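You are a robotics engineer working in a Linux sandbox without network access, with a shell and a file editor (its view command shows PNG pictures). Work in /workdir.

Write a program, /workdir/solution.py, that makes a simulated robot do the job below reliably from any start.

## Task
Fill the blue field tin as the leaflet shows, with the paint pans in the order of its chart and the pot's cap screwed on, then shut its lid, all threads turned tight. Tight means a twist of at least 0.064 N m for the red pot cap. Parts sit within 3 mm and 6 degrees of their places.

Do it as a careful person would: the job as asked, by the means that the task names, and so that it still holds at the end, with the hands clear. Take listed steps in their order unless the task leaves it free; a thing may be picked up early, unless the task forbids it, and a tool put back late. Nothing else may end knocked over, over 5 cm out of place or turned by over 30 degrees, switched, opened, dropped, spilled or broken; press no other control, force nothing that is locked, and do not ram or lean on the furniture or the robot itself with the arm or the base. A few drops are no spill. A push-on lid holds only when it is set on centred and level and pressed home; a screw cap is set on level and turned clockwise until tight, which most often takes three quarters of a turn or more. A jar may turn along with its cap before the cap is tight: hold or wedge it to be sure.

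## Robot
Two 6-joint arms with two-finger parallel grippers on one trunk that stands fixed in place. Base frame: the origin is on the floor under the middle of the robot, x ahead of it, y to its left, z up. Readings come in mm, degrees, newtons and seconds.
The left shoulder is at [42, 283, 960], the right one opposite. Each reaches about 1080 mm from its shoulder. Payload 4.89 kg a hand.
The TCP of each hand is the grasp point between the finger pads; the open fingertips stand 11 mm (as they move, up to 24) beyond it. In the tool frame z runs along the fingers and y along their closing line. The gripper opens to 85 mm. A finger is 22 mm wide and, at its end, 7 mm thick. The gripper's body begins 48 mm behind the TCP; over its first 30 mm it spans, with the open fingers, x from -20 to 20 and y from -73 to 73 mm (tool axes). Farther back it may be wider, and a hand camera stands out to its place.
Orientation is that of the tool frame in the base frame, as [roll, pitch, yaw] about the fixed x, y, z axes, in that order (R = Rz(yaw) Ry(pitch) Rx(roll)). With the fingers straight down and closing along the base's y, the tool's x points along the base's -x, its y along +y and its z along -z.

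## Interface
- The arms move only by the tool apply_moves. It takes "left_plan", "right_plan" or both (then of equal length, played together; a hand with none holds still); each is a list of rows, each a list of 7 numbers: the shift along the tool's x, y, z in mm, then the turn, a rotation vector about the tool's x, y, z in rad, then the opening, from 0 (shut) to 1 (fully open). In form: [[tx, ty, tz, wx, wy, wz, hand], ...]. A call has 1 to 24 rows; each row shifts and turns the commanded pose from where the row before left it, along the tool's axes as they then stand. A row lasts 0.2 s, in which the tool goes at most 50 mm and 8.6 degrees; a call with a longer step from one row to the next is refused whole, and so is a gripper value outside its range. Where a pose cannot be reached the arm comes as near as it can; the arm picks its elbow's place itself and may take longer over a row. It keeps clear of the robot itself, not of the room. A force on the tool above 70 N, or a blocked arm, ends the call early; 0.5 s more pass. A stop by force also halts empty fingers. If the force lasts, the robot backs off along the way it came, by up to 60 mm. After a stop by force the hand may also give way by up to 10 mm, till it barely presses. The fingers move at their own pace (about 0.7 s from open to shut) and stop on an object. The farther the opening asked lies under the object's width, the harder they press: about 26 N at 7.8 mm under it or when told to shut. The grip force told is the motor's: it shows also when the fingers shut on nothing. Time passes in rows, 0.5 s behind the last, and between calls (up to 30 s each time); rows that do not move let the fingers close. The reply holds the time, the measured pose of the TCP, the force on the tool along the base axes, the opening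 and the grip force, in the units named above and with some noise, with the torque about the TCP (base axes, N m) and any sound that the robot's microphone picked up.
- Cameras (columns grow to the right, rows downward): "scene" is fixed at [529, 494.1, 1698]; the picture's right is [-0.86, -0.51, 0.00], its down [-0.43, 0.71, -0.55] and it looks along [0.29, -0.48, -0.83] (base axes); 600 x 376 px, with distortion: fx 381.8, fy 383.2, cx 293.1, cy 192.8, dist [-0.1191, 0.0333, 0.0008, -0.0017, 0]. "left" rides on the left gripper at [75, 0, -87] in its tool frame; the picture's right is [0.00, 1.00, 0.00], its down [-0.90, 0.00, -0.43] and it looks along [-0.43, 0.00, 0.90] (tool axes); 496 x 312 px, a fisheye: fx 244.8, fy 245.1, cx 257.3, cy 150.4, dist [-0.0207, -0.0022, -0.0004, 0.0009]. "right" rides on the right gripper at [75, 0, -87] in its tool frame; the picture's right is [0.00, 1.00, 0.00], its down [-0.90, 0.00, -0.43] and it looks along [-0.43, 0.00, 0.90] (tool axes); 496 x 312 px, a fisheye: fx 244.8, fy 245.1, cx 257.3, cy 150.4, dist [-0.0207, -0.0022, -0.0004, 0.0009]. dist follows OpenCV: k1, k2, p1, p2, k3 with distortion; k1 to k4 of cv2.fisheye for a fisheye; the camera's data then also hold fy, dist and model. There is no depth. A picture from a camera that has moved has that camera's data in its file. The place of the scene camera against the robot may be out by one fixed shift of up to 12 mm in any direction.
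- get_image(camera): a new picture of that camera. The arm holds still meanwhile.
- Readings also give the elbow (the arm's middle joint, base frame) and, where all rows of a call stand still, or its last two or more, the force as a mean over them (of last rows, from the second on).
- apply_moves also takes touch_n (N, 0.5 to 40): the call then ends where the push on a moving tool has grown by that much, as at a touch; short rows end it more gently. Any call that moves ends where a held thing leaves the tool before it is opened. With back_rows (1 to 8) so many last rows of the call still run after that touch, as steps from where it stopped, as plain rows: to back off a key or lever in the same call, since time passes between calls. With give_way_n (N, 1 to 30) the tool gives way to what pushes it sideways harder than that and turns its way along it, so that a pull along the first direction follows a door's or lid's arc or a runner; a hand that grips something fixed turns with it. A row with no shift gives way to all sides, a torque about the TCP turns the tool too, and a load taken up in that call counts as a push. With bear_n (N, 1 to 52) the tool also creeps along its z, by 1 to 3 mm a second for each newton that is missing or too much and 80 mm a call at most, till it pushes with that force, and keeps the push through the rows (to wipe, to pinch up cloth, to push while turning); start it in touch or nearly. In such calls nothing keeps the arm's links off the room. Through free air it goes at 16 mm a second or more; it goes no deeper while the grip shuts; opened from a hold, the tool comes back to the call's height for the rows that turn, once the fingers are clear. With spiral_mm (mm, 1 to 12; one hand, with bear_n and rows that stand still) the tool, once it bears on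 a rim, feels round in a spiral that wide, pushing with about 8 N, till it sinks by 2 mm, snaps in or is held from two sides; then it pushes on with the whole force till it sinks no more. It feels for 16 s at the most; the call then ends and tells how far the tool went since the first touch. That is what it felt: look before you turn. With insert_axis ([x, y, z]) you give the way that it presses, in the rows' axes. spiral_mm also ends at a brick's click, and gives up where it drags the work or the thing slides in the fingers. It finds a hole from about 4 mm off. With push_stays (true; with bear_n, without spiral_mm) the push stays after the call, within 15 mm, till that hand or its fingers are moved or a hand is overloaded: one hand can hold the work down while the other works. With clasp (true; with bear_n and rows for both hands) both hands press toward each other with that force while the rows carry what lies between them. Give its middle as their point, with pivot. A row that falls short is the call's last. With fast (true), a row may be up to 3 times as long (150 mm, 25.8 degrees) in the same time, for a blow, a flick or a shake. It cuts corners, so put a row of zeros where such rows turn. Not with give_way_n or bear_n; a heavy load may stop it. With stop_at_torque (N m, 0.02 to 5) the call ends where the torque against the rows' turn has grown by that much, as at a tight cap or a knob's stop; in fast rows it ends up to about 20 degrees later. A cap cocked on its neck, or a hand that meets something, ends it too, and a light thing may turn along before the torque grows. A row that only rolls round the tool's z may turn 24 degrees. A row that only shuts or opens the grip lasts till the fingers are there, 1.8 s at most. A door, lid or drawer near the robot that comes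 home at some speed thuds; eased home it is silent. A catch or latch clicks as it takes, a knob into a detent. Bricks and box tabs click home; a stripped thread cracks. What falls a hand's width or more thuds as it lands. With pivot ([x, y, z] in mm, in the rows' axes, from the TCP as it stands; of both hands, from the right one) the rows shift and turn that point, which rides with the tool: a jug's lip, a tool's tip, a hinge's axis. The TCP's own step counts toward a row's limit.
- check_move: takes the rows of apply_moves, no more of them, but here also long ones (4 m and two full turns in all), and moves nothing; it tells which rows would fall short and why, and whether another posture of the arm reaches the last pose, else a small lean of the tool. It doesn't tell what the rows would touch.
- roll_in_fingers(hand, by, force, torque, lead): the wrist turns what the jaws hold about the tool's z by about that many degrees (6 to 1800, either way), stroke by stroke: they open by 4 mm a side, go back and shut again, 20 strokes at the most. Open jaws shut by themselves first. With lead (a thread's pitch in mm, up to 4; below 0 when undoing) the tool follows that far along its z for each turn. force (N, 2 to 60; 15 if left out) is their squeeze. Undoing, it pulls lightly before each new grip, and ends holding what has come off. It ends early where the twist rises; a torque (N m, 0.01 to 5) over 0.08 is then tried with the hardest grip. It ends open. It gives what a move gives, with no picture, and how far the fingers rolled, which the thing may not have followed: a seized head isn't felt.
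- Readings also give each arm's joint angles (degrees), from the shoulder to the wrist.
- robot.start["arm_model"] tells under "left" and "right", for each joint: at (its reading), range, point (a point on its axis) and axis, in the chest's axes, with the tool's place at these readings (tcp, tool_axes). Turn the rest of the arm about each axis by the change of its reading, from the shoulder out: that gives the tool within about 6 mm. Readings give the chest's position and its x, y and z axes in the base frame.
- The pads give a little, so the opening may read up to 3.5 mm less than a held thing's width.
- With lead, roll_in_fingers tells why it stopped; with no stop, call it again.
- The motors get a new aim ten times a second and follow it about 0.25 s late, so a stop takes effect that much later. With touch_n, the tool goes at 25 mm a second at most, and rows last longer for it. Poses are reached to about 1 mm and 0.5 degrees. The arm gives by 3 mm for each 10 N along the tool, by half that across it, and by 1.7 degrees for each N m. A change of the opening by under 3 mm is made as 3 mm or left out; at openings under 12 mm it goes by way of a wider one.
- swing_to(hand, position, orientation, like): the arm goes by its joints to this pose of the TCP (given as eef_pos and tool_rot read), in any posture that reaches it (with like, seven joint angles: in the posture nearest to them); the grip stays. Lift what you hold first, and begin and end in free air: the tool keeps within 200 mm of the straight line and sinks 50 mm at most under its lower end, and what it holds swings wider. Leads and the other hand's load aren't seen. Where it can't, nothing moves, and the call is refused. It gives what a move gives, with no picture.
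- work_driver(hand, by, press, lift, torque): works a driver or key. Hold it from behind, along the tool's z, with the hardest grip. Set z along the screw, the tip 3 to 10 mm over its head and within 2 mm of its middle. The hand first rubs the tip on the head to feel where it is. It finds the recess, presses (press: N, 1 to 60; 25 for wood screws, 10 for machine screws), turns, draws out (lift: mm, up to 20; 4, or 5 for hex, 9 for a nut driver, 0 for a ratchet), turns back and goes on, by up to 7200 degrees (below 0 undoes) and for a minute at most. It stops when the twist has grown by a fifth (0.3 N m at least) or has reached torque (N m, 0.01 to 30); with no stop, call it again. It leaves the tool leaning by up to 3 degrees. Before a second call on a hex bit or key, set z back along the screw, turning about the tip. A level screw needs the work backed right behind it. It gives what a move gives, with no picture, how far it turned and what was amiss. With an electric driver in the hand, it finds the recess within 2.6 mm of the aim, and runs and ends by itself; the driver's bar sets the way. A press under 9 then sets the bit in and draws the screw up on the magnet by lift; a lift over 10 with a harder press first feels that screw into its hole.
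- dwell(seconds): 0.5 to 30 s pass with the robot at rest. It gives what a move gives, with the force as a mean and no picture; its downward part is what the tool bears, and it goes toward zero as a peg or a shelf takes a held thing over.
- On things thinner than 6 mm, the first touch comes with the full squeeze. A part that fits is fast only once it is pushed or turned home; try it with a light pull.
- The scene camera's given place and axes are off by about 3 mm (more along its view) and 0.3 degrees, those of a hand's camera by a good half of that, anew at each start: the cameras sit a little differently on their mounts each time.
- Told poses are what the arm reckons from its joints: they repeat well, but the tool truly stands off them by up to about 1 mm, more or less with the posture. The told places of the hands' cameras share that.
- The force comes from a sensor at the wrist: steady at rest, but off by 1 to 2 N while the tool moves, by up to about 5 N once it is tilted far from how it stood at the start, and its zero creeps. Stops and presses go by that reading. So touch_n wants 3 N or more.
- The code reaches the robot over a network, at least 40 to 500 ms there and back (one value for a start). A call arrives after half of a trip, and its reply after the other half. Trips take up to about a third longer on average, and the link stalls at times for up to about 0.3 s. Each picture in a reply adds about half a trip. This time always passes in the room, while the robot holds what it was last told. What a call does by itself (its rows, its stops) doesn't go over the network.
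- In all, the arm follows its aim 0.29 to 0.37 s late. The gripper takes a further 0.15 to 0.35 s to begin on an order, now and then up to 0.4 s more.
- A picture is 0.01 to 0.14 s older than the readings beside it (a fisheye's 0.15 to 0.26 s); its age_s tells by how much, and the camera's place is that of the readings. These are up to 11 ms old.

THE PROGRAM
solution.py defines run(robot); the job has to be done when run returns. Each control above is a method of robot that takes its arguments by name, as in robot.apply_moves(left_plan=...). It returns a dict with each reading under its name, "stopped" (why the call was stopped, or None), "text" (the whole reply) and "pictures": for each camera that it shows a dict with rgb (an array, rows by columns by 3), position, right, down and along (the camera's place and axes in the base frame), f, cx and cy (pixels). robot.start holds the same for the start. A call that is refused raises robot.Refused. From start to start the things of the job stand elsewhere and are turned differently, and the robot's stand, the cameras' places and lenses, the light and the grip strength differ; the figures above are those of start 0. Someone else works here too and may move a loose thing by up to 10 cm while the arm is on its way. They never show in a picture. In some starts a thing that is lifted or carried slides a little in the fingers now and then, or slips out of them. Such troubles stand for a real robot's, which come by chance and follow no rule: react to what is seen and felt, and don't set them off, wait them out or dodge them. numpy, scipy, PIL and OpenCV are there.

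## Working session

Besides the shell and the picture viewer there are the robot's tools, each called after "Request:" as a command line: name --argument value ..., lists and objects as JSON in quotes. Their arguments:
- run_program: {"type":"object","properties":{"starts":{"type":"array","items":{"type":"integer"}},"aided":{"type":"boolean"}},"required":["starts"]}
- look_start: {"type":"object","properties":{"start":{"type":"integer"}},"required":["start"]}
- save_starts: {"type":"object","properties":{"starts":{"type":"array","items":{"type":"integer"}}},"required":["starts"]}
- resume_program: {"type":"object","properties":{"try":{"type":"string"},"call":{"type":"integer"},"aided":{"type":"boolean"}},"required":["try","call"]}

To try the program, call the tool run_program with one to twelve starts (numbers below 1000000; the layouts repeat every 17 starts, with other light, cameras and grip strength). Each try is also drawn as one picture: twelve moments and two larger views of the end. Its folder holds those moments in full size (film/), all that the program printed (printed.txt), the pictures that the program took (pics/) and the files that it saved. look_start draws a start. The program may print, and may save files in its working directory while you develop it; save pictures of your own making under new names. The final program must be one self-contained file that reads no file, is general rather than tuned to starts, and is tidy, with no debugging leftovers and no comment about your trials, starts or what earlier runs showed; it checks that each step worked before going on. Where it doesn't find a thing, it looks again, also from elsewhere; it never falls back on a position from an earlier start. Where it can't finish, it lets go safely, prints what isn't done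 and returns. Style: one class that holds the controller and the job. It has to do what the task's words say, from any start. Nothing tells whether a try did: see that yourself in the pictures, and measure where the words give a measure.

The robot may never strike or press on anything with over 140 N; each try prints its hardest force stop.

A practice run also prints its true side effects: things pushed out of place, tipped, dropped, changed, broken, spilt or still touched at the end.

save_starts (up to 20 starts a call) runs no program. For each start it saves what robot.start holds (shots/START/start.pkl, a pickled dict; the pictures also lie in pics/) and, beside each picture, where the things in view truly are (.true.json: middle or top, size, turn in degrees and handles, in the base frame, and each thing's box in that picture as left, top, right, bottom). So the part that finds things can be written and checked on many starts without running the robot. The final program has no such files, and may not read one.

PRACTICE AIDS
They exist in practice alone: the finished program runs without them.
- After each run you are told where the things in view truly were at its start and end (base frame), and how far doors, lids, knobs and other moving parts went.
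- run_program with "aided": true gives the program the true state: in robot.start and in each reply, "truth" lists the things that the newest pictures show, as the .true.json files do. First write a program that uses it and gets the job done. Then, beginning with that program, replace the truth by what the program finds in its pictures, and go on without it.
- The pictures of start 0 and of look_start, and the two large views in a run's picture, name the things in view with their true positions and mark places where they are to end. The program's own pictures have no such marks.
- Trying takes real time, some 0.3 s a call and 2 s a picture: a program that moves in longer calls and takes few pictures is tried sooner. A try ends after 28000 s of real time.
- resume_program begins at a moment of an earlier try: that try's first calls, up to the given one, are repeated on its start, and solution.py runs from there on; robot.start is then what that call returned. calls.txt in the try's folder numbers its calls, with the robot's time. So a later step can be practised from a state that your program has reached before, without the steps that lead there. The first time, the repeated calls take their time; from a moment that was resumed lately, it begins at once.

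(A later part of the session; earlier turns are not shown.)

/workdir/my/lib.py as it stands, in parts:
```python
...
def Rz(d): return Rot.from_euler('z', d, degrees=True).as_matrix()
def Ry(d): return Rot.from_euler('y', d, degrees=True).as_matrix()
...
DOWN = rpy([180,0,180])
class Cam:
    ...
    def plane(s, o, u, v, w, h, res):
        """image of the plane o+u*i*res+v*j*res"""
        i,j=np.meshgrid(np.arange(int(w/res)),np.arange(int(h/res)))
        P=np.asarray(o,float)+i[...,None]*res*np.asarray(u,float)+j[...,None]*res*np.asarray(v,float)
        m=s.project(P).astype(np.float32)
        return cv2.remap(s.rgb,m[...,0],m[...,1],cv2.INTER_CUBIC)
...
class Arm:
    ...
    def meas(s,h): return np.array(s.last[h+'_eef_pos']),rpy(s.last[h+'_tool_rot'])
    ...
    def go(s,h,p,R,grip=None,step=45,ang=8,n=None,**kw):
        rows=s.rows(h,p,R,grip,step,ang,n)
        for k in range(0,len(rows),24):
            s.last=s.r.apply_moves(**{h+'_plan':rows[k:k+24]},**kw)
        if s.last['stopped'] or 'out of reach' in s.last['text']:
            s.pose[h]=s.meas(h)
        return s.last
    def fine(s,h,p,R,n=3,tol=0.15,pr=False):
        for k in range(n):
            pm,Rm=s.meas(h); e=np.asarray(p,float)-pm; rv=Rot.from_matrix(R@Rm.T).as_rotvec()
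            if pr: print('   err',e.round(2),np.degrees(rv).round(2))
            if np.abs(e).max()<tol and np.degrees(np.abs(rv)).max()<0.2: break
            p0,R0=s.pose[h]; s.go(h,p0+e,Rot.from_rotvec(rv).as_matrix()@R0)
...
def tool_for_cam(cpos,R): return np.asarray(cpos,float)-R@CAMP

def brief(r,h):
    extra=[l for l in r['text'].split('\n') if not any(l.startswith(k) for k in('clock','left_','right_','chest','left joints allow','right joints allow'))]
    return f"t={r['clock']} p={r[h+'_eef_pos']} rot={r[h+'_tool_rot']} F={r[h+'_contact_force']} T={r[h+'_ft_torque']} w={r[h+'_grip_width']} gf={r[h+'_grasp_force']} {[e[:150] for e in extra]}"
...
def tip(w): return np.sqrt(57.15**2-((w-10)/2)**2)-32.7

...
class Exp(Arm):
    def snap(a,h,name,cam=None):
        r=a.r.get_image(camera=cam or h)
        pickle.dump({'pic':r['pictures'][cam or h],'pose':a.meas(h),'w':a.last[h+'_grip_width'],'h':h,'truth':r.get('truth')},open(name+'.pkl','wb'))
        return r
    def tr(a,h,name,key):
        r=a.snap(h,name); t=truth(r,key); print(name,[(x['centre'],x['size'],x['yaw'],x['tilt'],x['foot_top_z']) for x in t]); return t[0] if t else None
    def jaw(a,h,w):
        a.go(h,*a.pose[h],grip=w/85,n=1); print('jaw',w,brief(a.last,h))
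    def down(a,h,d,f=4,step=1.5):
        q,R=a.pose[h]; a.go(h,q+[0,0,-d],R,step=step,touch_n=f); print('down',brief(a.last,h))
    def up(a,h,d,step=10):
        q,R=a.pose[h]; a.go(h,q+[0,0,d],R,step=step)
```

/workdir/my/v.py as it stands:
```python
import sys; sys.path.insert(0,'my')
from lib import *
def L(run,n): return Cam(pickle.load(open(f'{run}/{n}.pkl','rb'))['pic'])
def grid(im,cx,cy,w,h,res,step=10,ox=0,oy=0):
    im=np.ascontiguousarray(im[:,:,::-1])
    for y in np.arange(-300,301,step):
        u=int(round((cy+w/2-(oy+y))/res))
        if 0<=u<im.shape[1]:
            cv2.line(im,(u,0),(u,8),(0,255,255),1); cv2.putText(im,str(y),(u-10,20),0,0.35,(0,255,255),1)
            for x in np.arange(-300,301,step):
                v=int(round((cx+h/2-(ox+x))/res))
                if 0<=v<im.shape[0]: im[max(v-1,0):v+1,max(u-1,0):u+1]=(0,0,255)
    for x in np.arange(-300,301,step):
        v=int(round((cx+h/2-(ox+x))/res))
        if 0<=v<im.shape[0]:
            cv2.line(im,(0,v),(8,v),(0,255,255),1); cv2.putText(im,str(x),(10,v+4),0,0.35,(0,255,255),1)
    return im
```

```bash
cd /workdir; R=$(ls -d runs/*/ | tail -1); echo $R; cat ${R}printed.txt | cut -c1-250 | head -30
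```

```text
runs/009_start14/
jaw 22 t=124.8 p=[788.5, -192.1, 786.3] rot=[-180.0, 0.0, 179.7] F=[0.4, 0.4, 1.6] T=[-0.06, 0.04, 0.0] w=28.0 gf=23.0 []
cap_c []
cap_d []
t=139.0 p=[666.0, -92.2, 820.8] rot=[179.9, -0.3, -99.7] F=[0.2, -0.2, 1.0] T=[0.02, 0.02, -0.01] w=28.0 gf=22.8 []
cap_e []
down t=142.4 p=[666.7, -91.9, 814.0] rot=[179.9, -0.3, -99.7] F=[0.5, 0.2, 2.1] T=[-0.01, 0.05, -0.01] w=28.0 gf=23.1 ["stopped in row 8 (right hand): the force on the tool changed by as much as was asked; the commanded pose now lies on the row's lin
t=143.9 p=[666.7, -91.6, 814.0] rot=[-180.0, -0.1, -119.8] F=[-0.6, 0.4, 5.1] T=[0.0, 0.0, 0.01] w=28.0 gf=22.6 []
t=145.5 p=[666.5, -91.6, 814.0] rot=[-180.0, -0.3, -140.0] F=[-0.3, 0.7, 3.5] T=[-0.07, 0.04, 0.01] w=28.0 gf=22.5 []
t=147.0 p=[666.2, -91.6, 813.8] rot=[-179.9, 0.0, -159.5] F=[0.3, 0.5, 5.7] T=[0.02, 0.03, 0.01] w=28.0 gf=22.9 []
t=148.4 p=[666.5, -91.3, 813.9] rot=[-179.6, -0.1, -179.6] F=[-0.1, 0.2, 3.4] T=[0.07, -0.06, -0.01] w=28.0 gf=22.6 []
t=149.9 p=[666.6, -91.7, 813.8] rot=[-179.7, 0.1, 160.3] F=[0.4, 1.1, 5.2] T=[-0.04, -0.07, 0.01] w=28.0 gf=22.5 []
t=151.4 p=[667.5, -91.6, 813.9] rot=[-179.8, 0.3, 140.4] F=[0.6, 0.2, 5.9] T=[-0.02, 0.0, 0.0] w=28.0 gf=22.0 []
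t=152.9 p=[667.3, -91.9, 813.9] rot=[-179.8, 0.2, 120.4] F=[0.7, 0.0, 5.8] T=[-0.07, -0.01, 0.02] w=28.0 gf=23.0 []
t=154.4 p=[667.1, -92.0, 813.9] rot=[-179.9, 0.1, 100.4] F=[-0.1, 0.1, 6.1] T=[-0.08, 0.1, 0.01] w=28.0 gf=22.7 []
[('blue field tin', [638.0, -5.0, 769.0], -90.0, 0), ('square water pot', [666.0, -92.0, 774.0], 89.0, 0)]
jaw 36 t=157.4 p=[667.2, -91.9, 814.0] rot=[-179.8, 0.1, 100.3] F=[0.4, 0.2, 1.3] T=[-0.04, 0.04, 0.0] w=36.8 gf=0.1 []
jaw 22 t=164.4 p=[666.3, -91.7, 811.9] rot=[-180.0, 0.1, -100.2] F=[0.4, 0.0, 0.8] T=[0.0, 0.03, 0.0] w=28.0 gf=22.4 []
t=165.9 p=[666.4, -91.7, 811.8] rot=[-179.9, 0.1, -120.4] F=[-0.6, -0.4, 5.6] T=[0.0, 0.09, 0.0] w=28.0 gf=23.0 []
t=167.4 p=[666.4, -91.6, 811.7] rot=[-180.0, 0.2, -140.1] F=[-0.5, -0.2, 5.2] T=[0.01, 0.1, -0.01] w=28.0 gf=22.6 []
t=168.9 p=[666.4, -91.4, 811.7] rot=[-180.0, 0.3, -160.2] F=[-0.5, 0.1, 5.3] T=[0.0, 0.02, 0.0] w=28.0 gf=23.0 []
t=170.4 p=[666.6, -91.4, 812.0] rot=[179.7, 0.0, 179.9] F=[0.6, 0.8, 5.3] T=[0.02, -0.01, 0.0] w=28.0 gf=23.2 []
t=171.9 p=[667.0, -91.8, 812.0] rot=[180.0, 0.0, 159.9] F=[-0.5, -0.1, 4.9] T=[0.0, 0.05, -0.01] w=28.0 gf=22.3 []
t=173.4 p=[666.9, -91.8, 811.6] rot=[179.8, 0.1, 139.7] F=[0.7, -0.6, 5.2] T=[-0.14, 0.06, -0.01] w=28.0 gf=22.7 []
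t=175.1 p=[666.5, -91.9, 811.5] rot=[179.7, 0.2, 119.7] F=[0.8, -0.8, 5.3] T=[-0.03, 0.02, 0.0] w=28.0 gf=22.5 []
t=176.6 p=[666.6, -92.0, 811.6] rot=[179.8, 0.0, 99.8] F=[0.8, -0.7, 6.0] T=[-0.08, 0.08, 0.0] w=28.0 gf=23.0 []
[('blue field tin', [638.0, -5.0, 769.0], -90.0, 0), ('square water pot', [666.0, -92.0, 774.0], 89.0, 0)]
jaw 36 t=179.5 p=[666.5, -92.0, 811.7] rot=[179.8, 0.0, 99.8] F=[0.6, -0.1, 1.3] T=[0.0, 0.07, 0.0] w=36.0 gf=0.0 []
jaw 22 t=186.5 p=[666.4, -91.5, 810.2] rot=[179.9, 0.0, -100.1] F=[-0.3, -0.2, 0.8] T=[0.04, -0.04, -0.03] w=28.0 gf=22.9 []
t=188.0 p=[666.4, -91.5, 809.9] rot=[180.0, 0.0, -120.2] F=[-0.6, -0.3, 5.4] T=[-0.01, 0.06, 0.02] w=28.0 gf=22.8 []
t=189.5 p=[666.4, -91.5, 809.8] rot=[180.0, 0.0, -139.8] F=[-0.2, -0.1, 4.0] T=[-0.01, 0.02, 0.01] w=28.0 gf=22.8 []
```

```bash
cd /workdir; tail -3 runs/009_start14/calls.txt; python3 - <<'E'
import sys; sys.path.insert(0,'my')
from v import *
run='runs/009_start14'
ims=[cv2.resize(L(run,n).rgb[::-1,::-1,::-1][60:200,170:310],None,fx=3,fy=3,interpolation=cv2.INTER_CUBIC) for n in ('cap_b','cap_c','cap_d','cap_e','screw0','screw1','screw2','screw3')]
cv2.imwrite('my/a.png',np.vstack([np.hstack(ims[:4]),np.hstack(ims[4:])]))
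E
```

```text
125 227.7 s apply_moves
126 229.4 s apply_moves
127 231.0 s dwell
```

View /workdir/my/a.png

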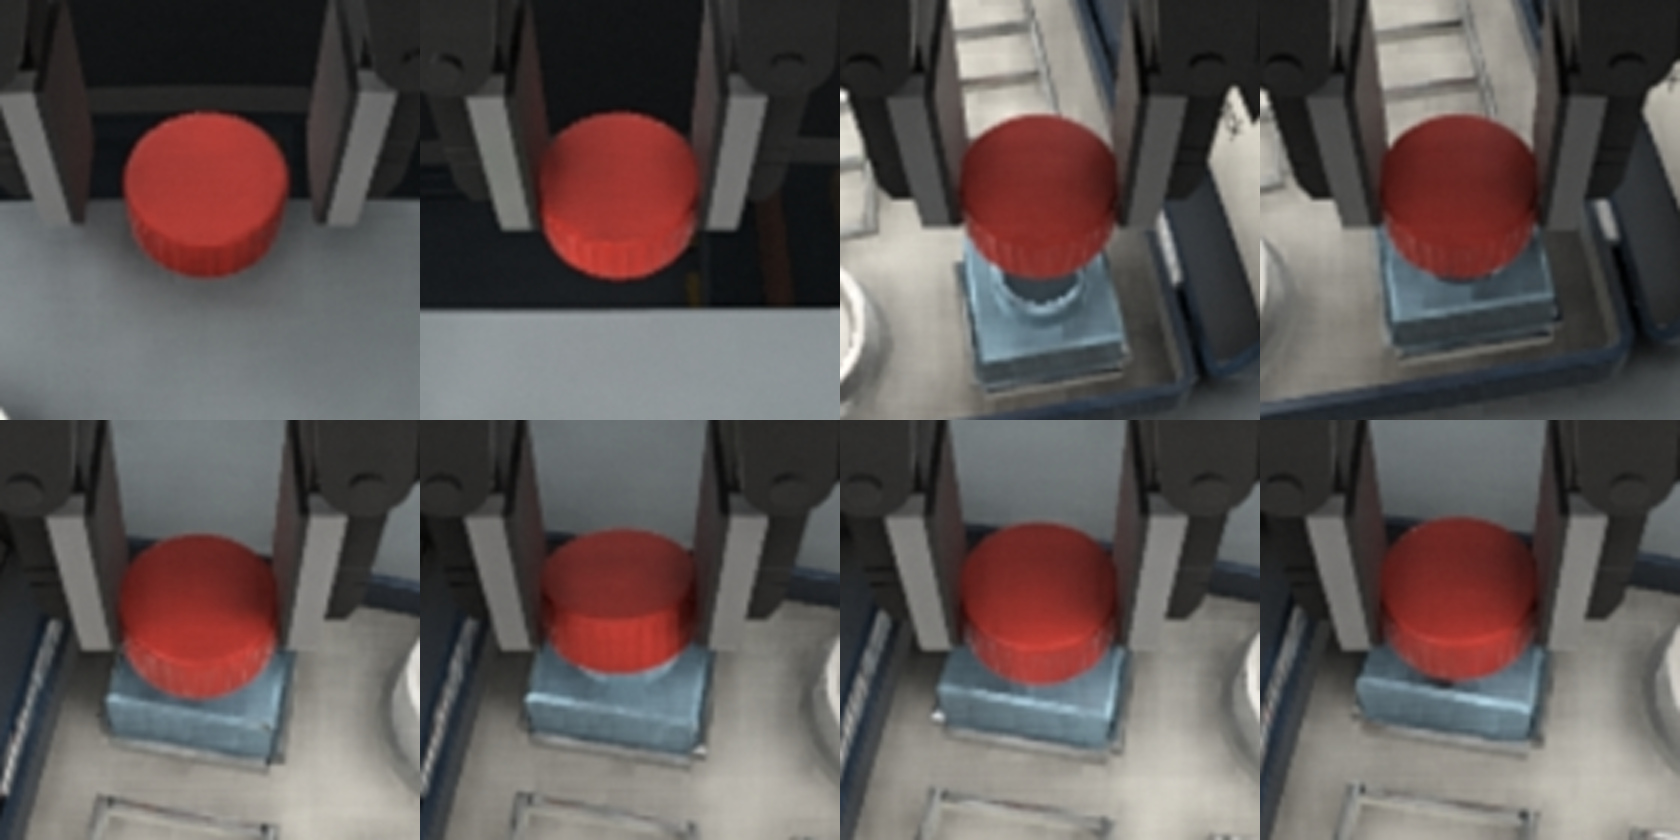

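```bash
cd /workdir; cat > my/explore5.py <<'E'
def run(robot):
    robot.start.update(robot.dwell(seconds=0.5))
    a=Exp(robot); a.grip['right']=22/85; a.grip['left']=1
    h='right'; R=Rz(80)@DOWN
    done=False
    for stroke in range(3):
        for k in range(16):
            a.last=robot.apply_moves(right_plan=[[0,0,0,0,0,np.radians(5),a.grip[h]]]*2,bear_n=5,stop_at_torque=0.1)
            r=a.last; print(r['right_eef_pos'],r['right_tool_rot'][2],r['right_contact_force'],r['right_ft_torque'][2],r['stopped'])
            if a.last['stopped'] or r['right_ft_torque'][2]>0.1: done=True; break
        a.pose[h]=a.meas(h)
        r=a.snap(h,f'screw{stroke}'); print([(t['name'],t['centre'],t['yaw'],t['tilt']) for t in r['truth'] if t['name'].split()[-1] in('tin','cap','pot')])
        if done: break
        a.jaw(h,36); a.go(h,a.pose[h][0],R); a.jaw(h,22)
    a.last=robot.dwell(seconds=0.5); print(brief(a.last,h))
    a.jaw(h,36); a.up(h,50); a.go(h,a.pose[h][0],DOWN);  r=a.snap(h,'capped'); print([(t['name'],t['centre'],t['yaw'],t['tilt']) for t in r['truth'] if t['name'].split()[-1] in('tin','cap','pot')])
    a.go(h,[560,-300,950],DOWN); a.go(h,[480,-480,1000],DOWN)
    h='left'; b=np.array([752,235,0.]); R=Rz(90)@DOWN
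    a.go(h,[700,260,900],DOWN,grip=26/85)
    a.go(h,b+[0,0,830],R); a.tr(h,'brush_a','brush')
    a.go(h,b+[0,0,765+tip(11)],R,step=10); a.jaw(h,5); a.tr(h,'brush_b','brush')
    a.up(h,60); a.tr(h,'brush_c','brush')
    a.go(h,[637.5,235,850],R)
    a.go(h,[637.5,7,850],R); a.tr(h,'brush_d','brush')
    a.go(h,[637.5,7,815],R); a.fine(h,[637.5,7,815],R,2); a.tr(h,'brush_e','brush')
    a.down(h,22); a.tr(h,'brush_f','brush')
    a.jaw(h,16); a.up(h,60); a.go(h,a.pose[h][0],DOWN); a.tr(h,'brush_g','brush')
    a.go(h,[560,120,900],DOWN,grip=1)
    R=Rz(-75)@Ry(-25)@DOWN
    a.go(h,[640,250,950],DOWN); a.go(h,tool_for_cam([690,300,930],R),R); a.snap(h,'lid0')
    a.go(h,tool_for_cam([760,300,960],R),R); a.snap(h,'lid1')
    a.go(h,[640,250,950],DOWN)
E
cat my/lib.py my/explore5.py > solution.py
```

```text
(no output)
```

Request:
resume_program --try "runs/009_start14" --call 127 --aided true

```text
start 14: the program ran to its end; ended at 342 s after 63 calls; force stops 0; side effects: none; picture: runs/010_start14/film.png
truly, at the start (base frame, mm): blue field tin middle [638.0, -5.0, 769.0], turned -90.0 degrees; yellow paint pan middle [768.0, -287.0, 764.0], turned -83.0 degrees; orange paint pan middle [683.0, 262.0, 764.0], turned -136.0 degrees; red paint pan middle [568.0, -367.0, 764.0], turned 140.0 degrees; pink paint pan middle [740.0, 361.0, 764.0], turned -61.0 degrees; purple paint pan middle [579.0, 182.0, 764.0], turned 158.0 degrees; blue paint pan middle [692.0, -390.0, 760.0], turned -147.0 degrees; teal paint pan middle [641.0, 384.0, 756.0], turned 121.0 degrees; green paint pan middle [728.0, -163.0, 764.0], turned 130.0 degrees; beige paint pan middle [710.0, 212.0, 764.0], turned 138.0 degrees; brown paint pan middle [641.0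, -194.0, 764.0], turned -31.0 degrees; grey paint pan middle [687.0, -228.0, 764.0], turned -14.0 degrees; black paint pan middle [654.0, 200.0, 764.0], turned 106.0 degrees; small wiping sponge middle [599.0, 286.0, 766.0], turned 8.0 degrees; little mixing dish middle [675.0, 325.0, 765.0], turned -90.0 degrees; square water pot middle [620.0, -373.0, 770.0], turned 48.0 degrees
truly, at the end (base frame, mm): blue field tin middle [639.0, -5.0, 769.0], turned -90.0 degrees; yellow paint pan middle [768.0, -287.0, 764.0], turned -83.0 degrees; orange paint pan middle [683.0, 262.0, 764.0], turned -136.0 degrees; red paint pan middle [568.0, -367.0, 764.0], turned 140.0 degrees; pink paint pan middle [740.0, 361.0, 764.0], turned -61.0 degrees; purple paint pan middle [579.0, 182.0, 764.0], turned 158.0 degrees; blue paint pan middle [692.0, -391.0, 760.0], turned -147.0 degrees; teal paint pan middle [641.0, 384.0, 756.0], turned 121.0 degrees; green paint pan middle [728.0, -163.0, 764.0], turned 130.0 degrees; beige paint pan middle [710.0, 212.0, 764.0], turned 138.0 degrees; brown paint pan middle [641.0, -194.0, 764.0], turned -31.0 degrees; grey paint pan middle [687.0, -228.0, 764.0], turned -14.0 degrees; black paint pan middle [654.0, 200.0, 764.0], turned 106.0 degrees; small wiping sponge middle [607.0, 94.0, 770.0], turned 90.0 degrees; little mixing dish middle [609.0, -91.0, 769.0], turned -1.0 degrees; square water pot middle [667.0, -92.0, 774.0], turned 89.0 degrees
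6.5, -92.0, 804.4] -130.1 [0.4, -0.3, 4.0] 0.02 None
[666.6, -91.8, 804.3] -140.0 [-0.3, 0.3, 5.8] 0.01 None
[666.6, -91.9, 804.2] -150.1 [-0.6, -0.3, 6.2] 0.02 None
[666.5, -92.0, 804.2] -160.0 [-0.1, -0.8, 4.0] 0.01 None
[666.5, -92.0, 804.1] -169.8 [-0.8, 0.0, 6.4] 0.0 None
[666.6, -91.9, 804.1] 179.8 [-0.9, 0.3, 5.3] 0.01 None
[666.5, -91.9, 804.0] 169.8 [-0.3, 0.1, 4.7] 0.02 None
[666.5, -92.0, 803.9] 159.8 [-0.6, 0.5, 4.6] 0.02 None
[666.5, -92.1, 803.9] 150.0 [0.2, 0.5, 3.3] 0.01 None
[666.5, -92.2, 803.8] 139.8 [0.3, 0.2, 3.6] 0.02 None
[666.5, -92.1, 803.7] 130.1 [-0.8, -0.4, 3.8] 0.01 None
[666.5, -92.2, 803.6] 119.8 [-0.1, -0.2, 3.9] 0.0 None
[666.4, -92.3, 803.4] 110.0 [-0.4, 0.0, 5.7] 0.02 None
[666.4, -92.3, 803.3] 99.7 [-0.4, 0.4, 4.2] 0.02 None
[('blue field tin', [639.0, -5.0, 769.0], -90.0, 0), ('square water pot', [667.0, -92.0, 774.0], 89.0, 0)]
jaw 36 t=258.8 p=[666.4, -92.3, 802.3] rot=[180.0, 0.1, 99.7] F=[0.1, -0.3, 0.8] T=[0.04, 0.02, 0.01] w=36.8 gf=0.0 []
jaw 22 t=265.8 p=[666.3, -92.2, 802.4] rot=[179.7, 0.2, -100.0] F=[0.5, 0.1, 1.3] T=[-0.01, 0.05, 0.0] w=27.6 gf=22.8 []
[666.4, -92.2, 802.2] -109.6 [-0.7, -0.2, 3.9] 0.02 None
[666.3, -92.2, 802.0] -119.9 [-0.9, -1.1, 5.8] 0.02 None
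[666.3, -92.2, 802.0] -129.7 [-0.1, -0.5, 4.1] 0.0 None
[666.3, -92.1, 801.9] -140.0 [0.2, -0.7, 4.1] 0.05 None
[666.2, -92.1, 801.9] -149.6 [-0.3, -0.7, 4.2] 0.09 None
[666.1, -92.0, 801.8] -159.7 [-0.5, -0.7, 5.8] 0.12 None
[('blue field tin', [639.0, -5.0, 769.0], -90.0, 0), ('square water pot', [667.0, -92.0, 774.0], 88.0, 0)]
t=277.0 p=[666.1, -92.0, 801.8] rot=[179.8, 0.2, -159.7] F=[-0.6, -0.7, 5.6] T=[0.06, 0.05, 0.11] w=27.6 gf=23.1 []
jaw 36 t=279.1 p=[666.1, -92.0, 801.9] rot=[179.8, 0.2, -159.7] F=[0.0, -0.3, 0.9] T=[0.04, -0.01, -0.01] w=36.0 gf=0.1 []
[('blue field tin', [639.0, -5.0, 769.0], -90.0, 0), ('square water pot', [667.0, -92.0, 774.0], 89.0, 0)]
brush_a []
jaw 5 t=301.1 p=[751.6, 234.8, 789.7] rot=[179.8, 0.2, -90.3] F=[0.7, -0.4, 0.8] T=[0.04, 0.09, 0.02] w=10.8 gf=23.1 []
brush_b []
brush_c []
brush_d []
brush_e []
down t=318.1 p=[637.7, 6.4, 798.5] rot=[-179.8, -0.1, -89.8] F=[-0.4, -0.9, 0.9] T=[0.11, -0.03, -0.01] w=10.8 gf=22.7 ["stopped in row 13 (left hand): the force on the tool changed by as much as was asked; the commanded pose now lies on the row's line, as far along as t"]
brush_f []
jaw 16 t=320.3 p=[637.7, 6.4, 798.5] rot=[-179.8, -0.1, -89.8] F=[0.0, -0.5, 0.7] T=[0.07, 0.0, 0.0] w=16.0 gf=0.1 []
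brush_g []
```

```bash
cd /workdir; R=$(ls -d runs/*/ | tail -1); echo $R; cat ${R}printed.txt | cut -c1-200 | head -40; tail -1 ${R}calls.txt
```

```text
runs/010_start14/
[666.6, -91.8, 804.6] -110.2 [-0.1, -0.1, 3.5] 0.0 None
[666.5, -91.9, 804.5] -120.1 [-0.2, -0.6, 4.2] 0.0 None
[666.5, -92.0, 804.4] -130.1 [0.4, -0.3, 4.0] 0.02 None
[666.6, -91.8, 804.3] -140.0 [-0.3, 0.3, 5.8] 0.01 None
[666.6, -91.9, 804.2] -150.1 [-0.6, -0.3, 6.2] 0.02 None
[666.5, -92.0, 804.2] -160.0 [-0.1, -0.8, 4.0] 0.01 None
[666.5, -92.0, 804.1] -169.8 [-0.8, 0.0, 6.4] 0.0 None
[666.6, -91.9, 804.1] 179.8 [-0.9, 0.3, 5.3] 0.01 None
[666.5, -91.9, 804.0] 169.8 [-0.3, 0.1, 4.7] 0.02 None
[666.5, -92.0, 803.9] 159.8 [-0.6, 0.5, 4.6] 0.02 None
[666.5, -92.1, 803.9] 150.0 [0.2, 0.5, 3.3] 0.01 None
[666.5, -92.2, 803.8] 139.8 [0.3, 0.2, 3.6] 0.02 None
[666.5, -92.1, 803.7] 130.1 [-0.8, -0.4, 3.8] 0.01 None
[666.5, -92.2, 803.6] 119.8 [-0.1, -0.2, 3.9] 0.0 None
[666.4, -92.3, 803.4] 110.0 [-0.4, 0.0, 5.7] 0.02 None
[666.4, -92.3, 803.3] 99.7 [-0.4, 0.4, 4.2] 0.02 None
[('blue field tin', [639.0, -5.0, 769.0], -90.0, 0), ('square water pot', [667.0, -92.0, 774.0], 89.0, 0)]
jaw 36 t=258.8 p=[666.4, -92.3, 802.3] rot=[180.0, 0.1, 99.7] F=[0.1, -0.3, 0.8] T=[0.04, 0.02, 0.01] w=36.8 gf=0.0 []
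jaw 22 t=265.8 p=[666.3, -92.2, 802.4] rot=[179.7, 0.2, -100.0] F=[0.5, 0.1, 1.3] T=[-0.01, 0.05, 0.0] w=27.6 gf=22.8 []
[666.4, -92.2, 802.2] -109.6 [-0.7, -0.2, 3.9] 0.02 None
[666.3, -92.2, 802.0] -119.9 [-0.9, -1.1, 5.8] 0.02 None
[666.3, -92.2, 802.0] -129.7 [-0.1, -0.5, 4.1] 0.0 None
[666.3, -92.1, 801.9] -140.0 [0.2, -0.7, 4.1] 0.05 None
[666.2, -92.1, 801.9] -149.6 [-0.3, -0.7, 4.2] 0.09 None
[666.1, -92.0, 801.8] -159.7 [-0.5, -0.7, 5.8] 0.12 None
[('blue field tin', [639.0, -5.0, 769.0], -90.0, 0), ('square water pot', [667.0, -92.0, 774.0], 88.0, 0)]
t=277.0 p=[666.1, -92.0, 801.8] rot=[179.8, 0.2, -159.7] F=[-0.6, -0.7, 5.6] T=[0.06, 0.05, 0.11] w=27.6 gf=23.1 []
jaw 36 t=279.1 p=[666.1, -92.0, 801.9] rot=[179.8, 0.2, -159.7] F=[0.0, -0.3, 0.9] T=[0.04, -0.01, -0.01] w=36.0 gf=0.1 []
[('blue field tin', [639.0, -5.0, 769.0], -90.0, 0), ('square water pot', [667.0, -92.0, 774.0], 89.0, 0)]
brush_a []
jaw 5 t=301.1 p=[751.6, 234.8, 789.7] rot=[179.8, 0.2, -90.3] F=[0.7, -0.4, 0.8] T=[0.04, 0.09, 0.02] w=10.8 gf=23.1 []
brush_b []
brush_c []
brush_d []
brush_e []
down t=318.1 p=[637.7, 6.4, 798.5] rot=[-179.8, -0.1, -89.8] F=[-0.4, -0.9, 0.9] T=[0.11, -0.03, -0.01] w=10.8 gf=22.7 ["stopped in row 13 (left hand): the force on the tool changed by as much as was 
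brush_f []
jaw 16 t=320.3 p=[637.7, 6.4, 798.5] rot=[-179.8, -0.1, -89.8] F=[0.0, -0.5, 0.7] T=[0.07, 0.0, 0.0] w=16.0 gf=0.1 []
brush_g []
190 341.3 s apply_moves
```

```bash
cd /workdir; python3 - <<'E'
import sys; sys.path.insert(0,'my')
from v import *
run='runs/010_start14'
g=lambda im:(255*(im/255.)**0.75).astype(np.uint8)
ims=[cv2.resize(g(L(run,n).rgb[::-1,::-1,::-1][:,48:448]),None,fx=1.5,fy=1.5,interpolation=cv2.INTER_CUBIC) for n in ('capped','brush_a','brush_c','brush_f','brush_g','lid0')]
cv2.imwrite('my/a.png',np.vstack([np.hstack(ims[:3]),np.hstack(ims[3:])]))
out=[]
for n in ('lid0','lid1'):
    c=L(run,n); im=np.ascontiguousarray(g(c.plane([638.3-70,-5+116.3,920],[1,0,0],[0,0,-1],240,170,0.27)[:,:,::-1]))
    for a in range(-60,170,10):
        for z in range(760,920,10): cv2.circle(im,(int((a+70)/.27),int((920-z)/.27)),1,(0,0,255) if a%50 and z%50 else (0,255,0),-1)
    out.append(im)
cv2.imwrite('my/b.png',np.hstack(out))
E
```

```text
(no output)
```

View /workdir/my/a.png

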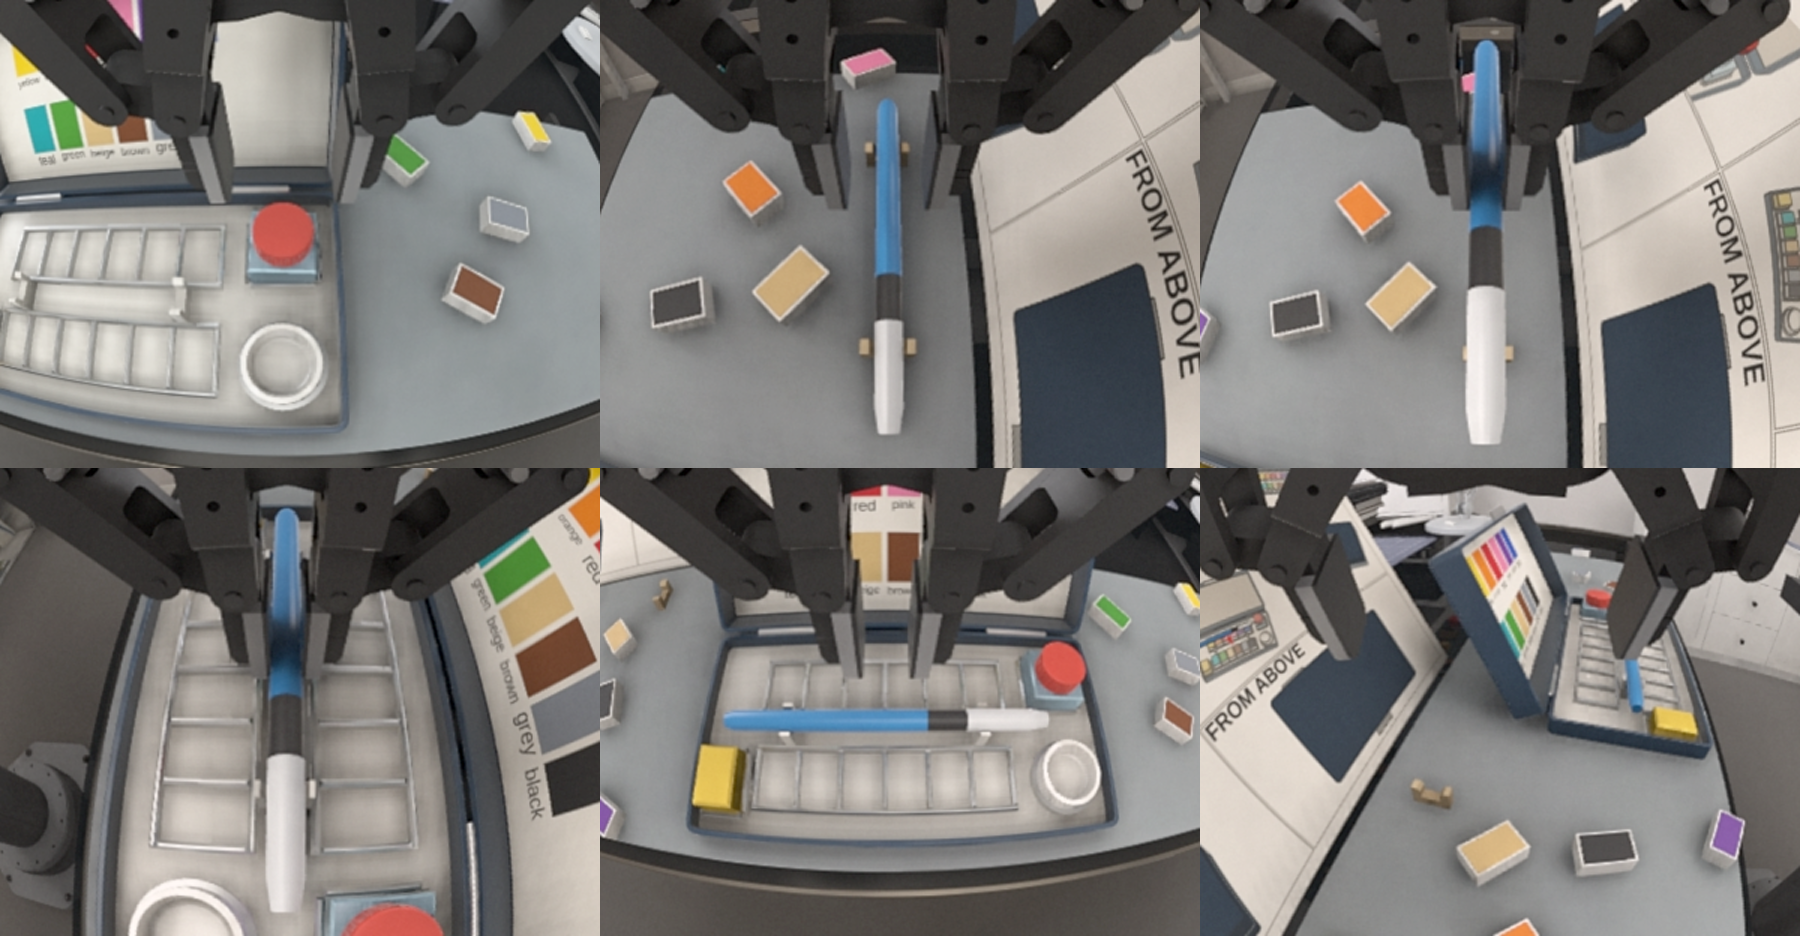

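View /workdir/my/b.png

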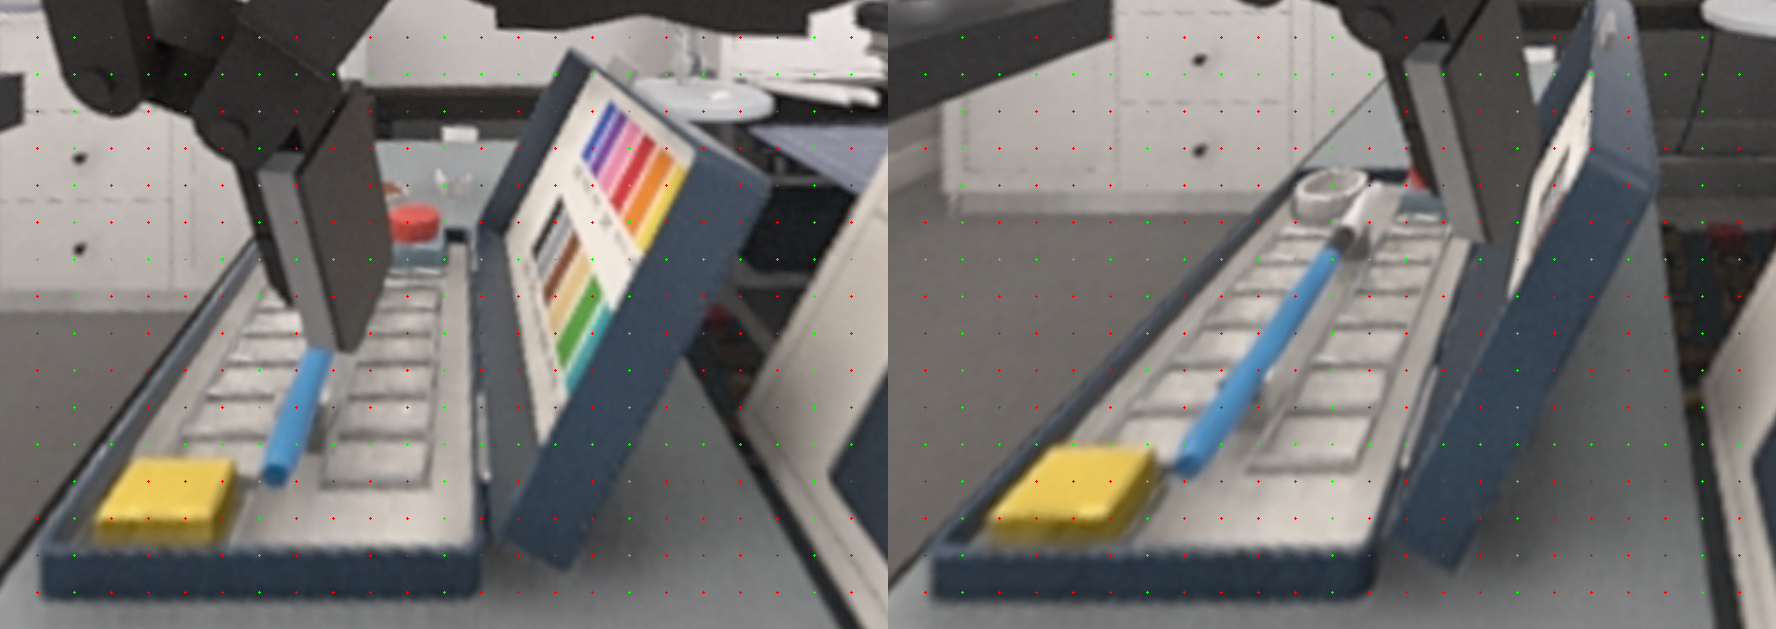

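```bash
cd /workdir; cat > my/explore6.py <<'E'
def run(robot):
    robot.start.update(robot.dwell(seconds=0.5))
    a=Exp(robot); a.grip['right']=1; a.grip['left']=1
    h='left'; T=np.array([638.5,-5,0.]); H=T+[61.5,0,772.5]
    R2=Rz(75)@Ry(-35)@DOWN
    a.go('right',[560,-350,1000],DOWN); a.go('right',tool_for_cam([640,-330,900],R2),R2)
    def pose(ang,r,gap,lean):
        t=np.radians(ang); along=np.array([-np.cos(t),0,np.sin(t)]); back=np.array([np.sin(t),0,np.cos(t)])
        P=H+along*r+back*(21.5+gap); R=Ry(-lean)@DOWN
        return P-R@np.array([11,0,24.3]),R
    a.go(h,[700,100,980],DOWN,grip=0)
    R=Ry(-15)@DOWN
    corner=lambda ang:H+120*np.array([-np.cos(np.radians(ang)),0,np.sin(np.radians(ang))])+21.5*np.array([np.sin(np.radians(ang)),0,np.cos(np.radians(ang))])
    c=corner(118)
    a.go(h,c+[8,0,40]-R@[11,0,12],R); a.go(h,c+[8,0,0]-R@[11,0,12],R,step=10,touch_n=5); print(brief(a.last,h)); a.snap('right','l118')
    for ang in (112,104,96,88,80,72):
        a.go(h,corner(ang)-R@[11,0,12],R,step=4); print(ang,brief(a.last,h)); a.snap('right',f'l{ang}')
    for ang in (60,45,30,20,10,5,2,0):
        p,R=pose(ang,108,0,0); a.go(h,p,R,step=4,ang=2,touch_n=8); print(ang,brief(a.last,h)); a.snap('right',f'l{ang}')
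E
cat my/lib.py my/explore6.py > solution.py
```

```text
(no output)
```

Request:
resume_program --try "runs/010_start14" --call 190 --aided true

```text
start 14: the program ran to its end; ended at 398 s after 35 calls; force stops 0; side effects: none; picture: runs/011_start14/film.png
truly, at the start (base frame, mm): blue field tin middle [638.0, -5.0, 769.0], turned -90.0 degrees; yellow paint pan middle [768.0, -287.0, 764.0], turned -83.0 degrees; orange paint pan middle [683.0, 262.0, 764.0], turned -136.0 degrees; red paint pan middle [568.0, -367.0, 764.0], turned 140.0 degrees; pink paint pan middle [740.0, 361.0, 764.0], turned -61.0 degrees; purple paint pan middle [579.0, 182.0, 764.0], turned 158.0 degrees; blue paint pan middle [692.0, -390.0, 760.0], turned -147.0 degrees; teal paint pan middle [641.0, 384.0, 756.0], turned 121.0 degrees; green paint pan middle [728.0, -163.0, 764.0], turned 130.0 degrees; beige paint pan middle [710.0, 212.0, 764.0], turned 138.0 degrees; brown paint pan middle [641.0, -194.0, 764.0], turned -31.0 degrees; grey paint pan middle [687.0, -228.0, 764.0], turned -14.0 degrees; black paint pan middle [654.0, 200.0, 764.0], turned 106.0 degrees; small wiping sponge middle [599.0, 286.0, 766.0], turned 8.0 degrees; little mixing dish middle [675.0, 325.0, 765.0], turned -90.0 degrees; square water pot middle [620.0, -373.0, 770.0], turned 48.0 degrees
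truly, at the end (base frame, mm): blue field tin middle [639.0, -5.0, 769.0], turned -90.0 degrees; yellow paint pan middle [768.0, -287.0, 764.0], turned -83.0 degrees; orange paint pan middle [683.0, 262.0, 764.0], turned -136.0 degrees; red paint pan middle [568.0, -367.0, 764.0], turned 140.0 degrees; pink paint pan middle [740.0, 361.0, 764.0], turned -61.0 degrees; purple paint pan middle [579.0, 182.0, 764.0], turned 158.0 degrees; blue paint pan middle [692.0, -391.0, 760.0], turned -147.0 degrees; teal paint pan middle [641.0, 384.0, 756.0], turned 121.0 degrees; green paint pan middle [728.0, -163.0, 764.0], turned 130.0 degrees; beige paint pan middle [710.0, 212.0, 764.0], turned 138.0 degrees; brown paint pan middle [641.0, -194.0, 764.0], turned -31.0 degrees; grey paint pan middle [687.0, -228.0, 764.0], turned -14.0 degrees; black paint pan middle [654.0, 200.0, 764.0], turned 106.0 degrees; small wiping sponge middle [607.0, 94.0, 770.0], turned 90.0 degrees; little mixing dish middle [609.0, -91.0, 769.0], turned -1.0 degrees; square water pot middle [667.0, -92.0, 774.0], turned 89.0 degrees
t=357.0 p=[791.2, -5.0, 882.9] rot=[-179.9, 15.1, -179.9] F=[0.3, -0.5, 0.4] T=[0.05, 0.07, 0.03] w=0.0 gf=31.6 []
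112 t=359.8 p=[772.7, -4.2, 891.0] rot=[-179.9, 15.1, -179.9] F=[0.8, -1.4, -0.1] T=[0.15, 0.02, 0.04] w=0.0 gf=29.1 []
104 t=362.6 p=[757.3, -4.7, 898.2] rot=[-179.9, 15.1, -179.9] F=[0.1, -0.8, -0.5] T=[0.1, -0.03, 0.03] w=0.0 gf=29.9 []
96 t=365.5 p=[741.5, -4.8, 904.2] rot=[-179.9, 15.1, -179.9] F=[0.6, -0.6, -0.5] T=[0.06, 0.04, 0.02] w=0.0 gf=31.1 []
88 t=368.5 p=[724.3, -4.6, 908.0] rot=[-179.9, 15.1, -179.9] F=[0.9, -0.5, 0.3] T=[0.07, 0.14, 0.02] w=0.0 gf=31.5 []
80 t=371.3 p=[707.4, -4.4, 909.1] rot=[-179.9, 15.1, -179.9] F=[0.2, -0.6, 0.0] T=[0.09, 0.05, 0.02] w=0.0 gf=31.6 []
72 t=374.1 p=[690.5, -4.0, 908.3] rot=[-179.9, 15.1, -179.9] F=[0.1, -0.2, -0.3] T=[0.02, 0.01, 0.01] w=0.0 gf=31.5 []
60 t=377.6 p=[675.5, -5.0, 901.5] rot=[-180.0, -0.1, -179.9] F=[0.5, 0.0, 0.1] T=[0.0, 0.07, 0.0] w=0.0 gf=31.4 []
45 t=381.0 p=[649.8, -4.6, 889.4] rot=[-179.9, 0.0, -179.9] F=[-0.3, 0.3, 0.1] T=[-0.03, -0.04, 0.01] w=0.0 gf=31.6 ['heard: thud']
30 t=384.5 p=[628.6, -4.3, 870.0] rot=[-180.0, -0.1, -179.9] F=[0.3, -1.1, -0.2] T=[0.16, 0.04, 0.01] w=0.0 gf=31.4 []
20 t=387.3 p=[617.1, -4.5, 854.1] rot=[-179.9, 0.0, -179.9] F=[-0.3, -0.5, 0.3] T=[0.06, -0.05, 0.01] w=0.0 gf=31.9 []
10 t=390.2 p=[608.6, -4.6, 837.1] rot=[-180.0, -0.1, -179.9] F=[0.4, -0.6, -0.4] T=[0.07, 0.06, 0.02] w=0.0 gf=31.6 []
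5 t=392.6 p=[605.6, -4.8, 828.4] rot=[-180.0, -0.1, -179.9] F=[0.3, -0.2, -0.2] T=[0.01, 0.05, 0.02] w=0.0 gf=30.9 []
2 t=394.9 p=[604.6, -4.1, 822.9] rot=[-180.0, -0.1, -179.9] F=[-0.1, -0.5, 0.0] T=[0.05, -0.02, 0.02] w=0.0 gf=31.5 []
0 t=396.9 p=[603.2, -4.5, 819.0] rot=[-180.0, -0.1, -179.9] F=[0.5, -0.3, 0.5] T=[0.03, 0.07, 0.01] w=0.0 gf=31.9 []
```

```bash
cd /workdir; R=$(ls -d runs/*/ | tail -1); echo $R;  tail -1 ${R}calls.txt; python3 - $R <<'E'
import sys; sys.path.insert(0,'my')
from v import *
run=sys.argv[1]
g=lambda im:(255*(im/255.)**0.75).astype(np.uint8)
ims=[g(L(run,f'l{n}').rgb[::-1,::-1,::-1][20:280,108:388]) for n in (118,112,104,96,88,80,72,60,45,30,20,10,5,2,0)]
cv2.imwrite('my/a.png',np.vstack([np.hstack(ims[i:i+5]) for i in (0,5,10)]))
E
```

```text
runs/011_start14/
225 397.5 s get_image
```

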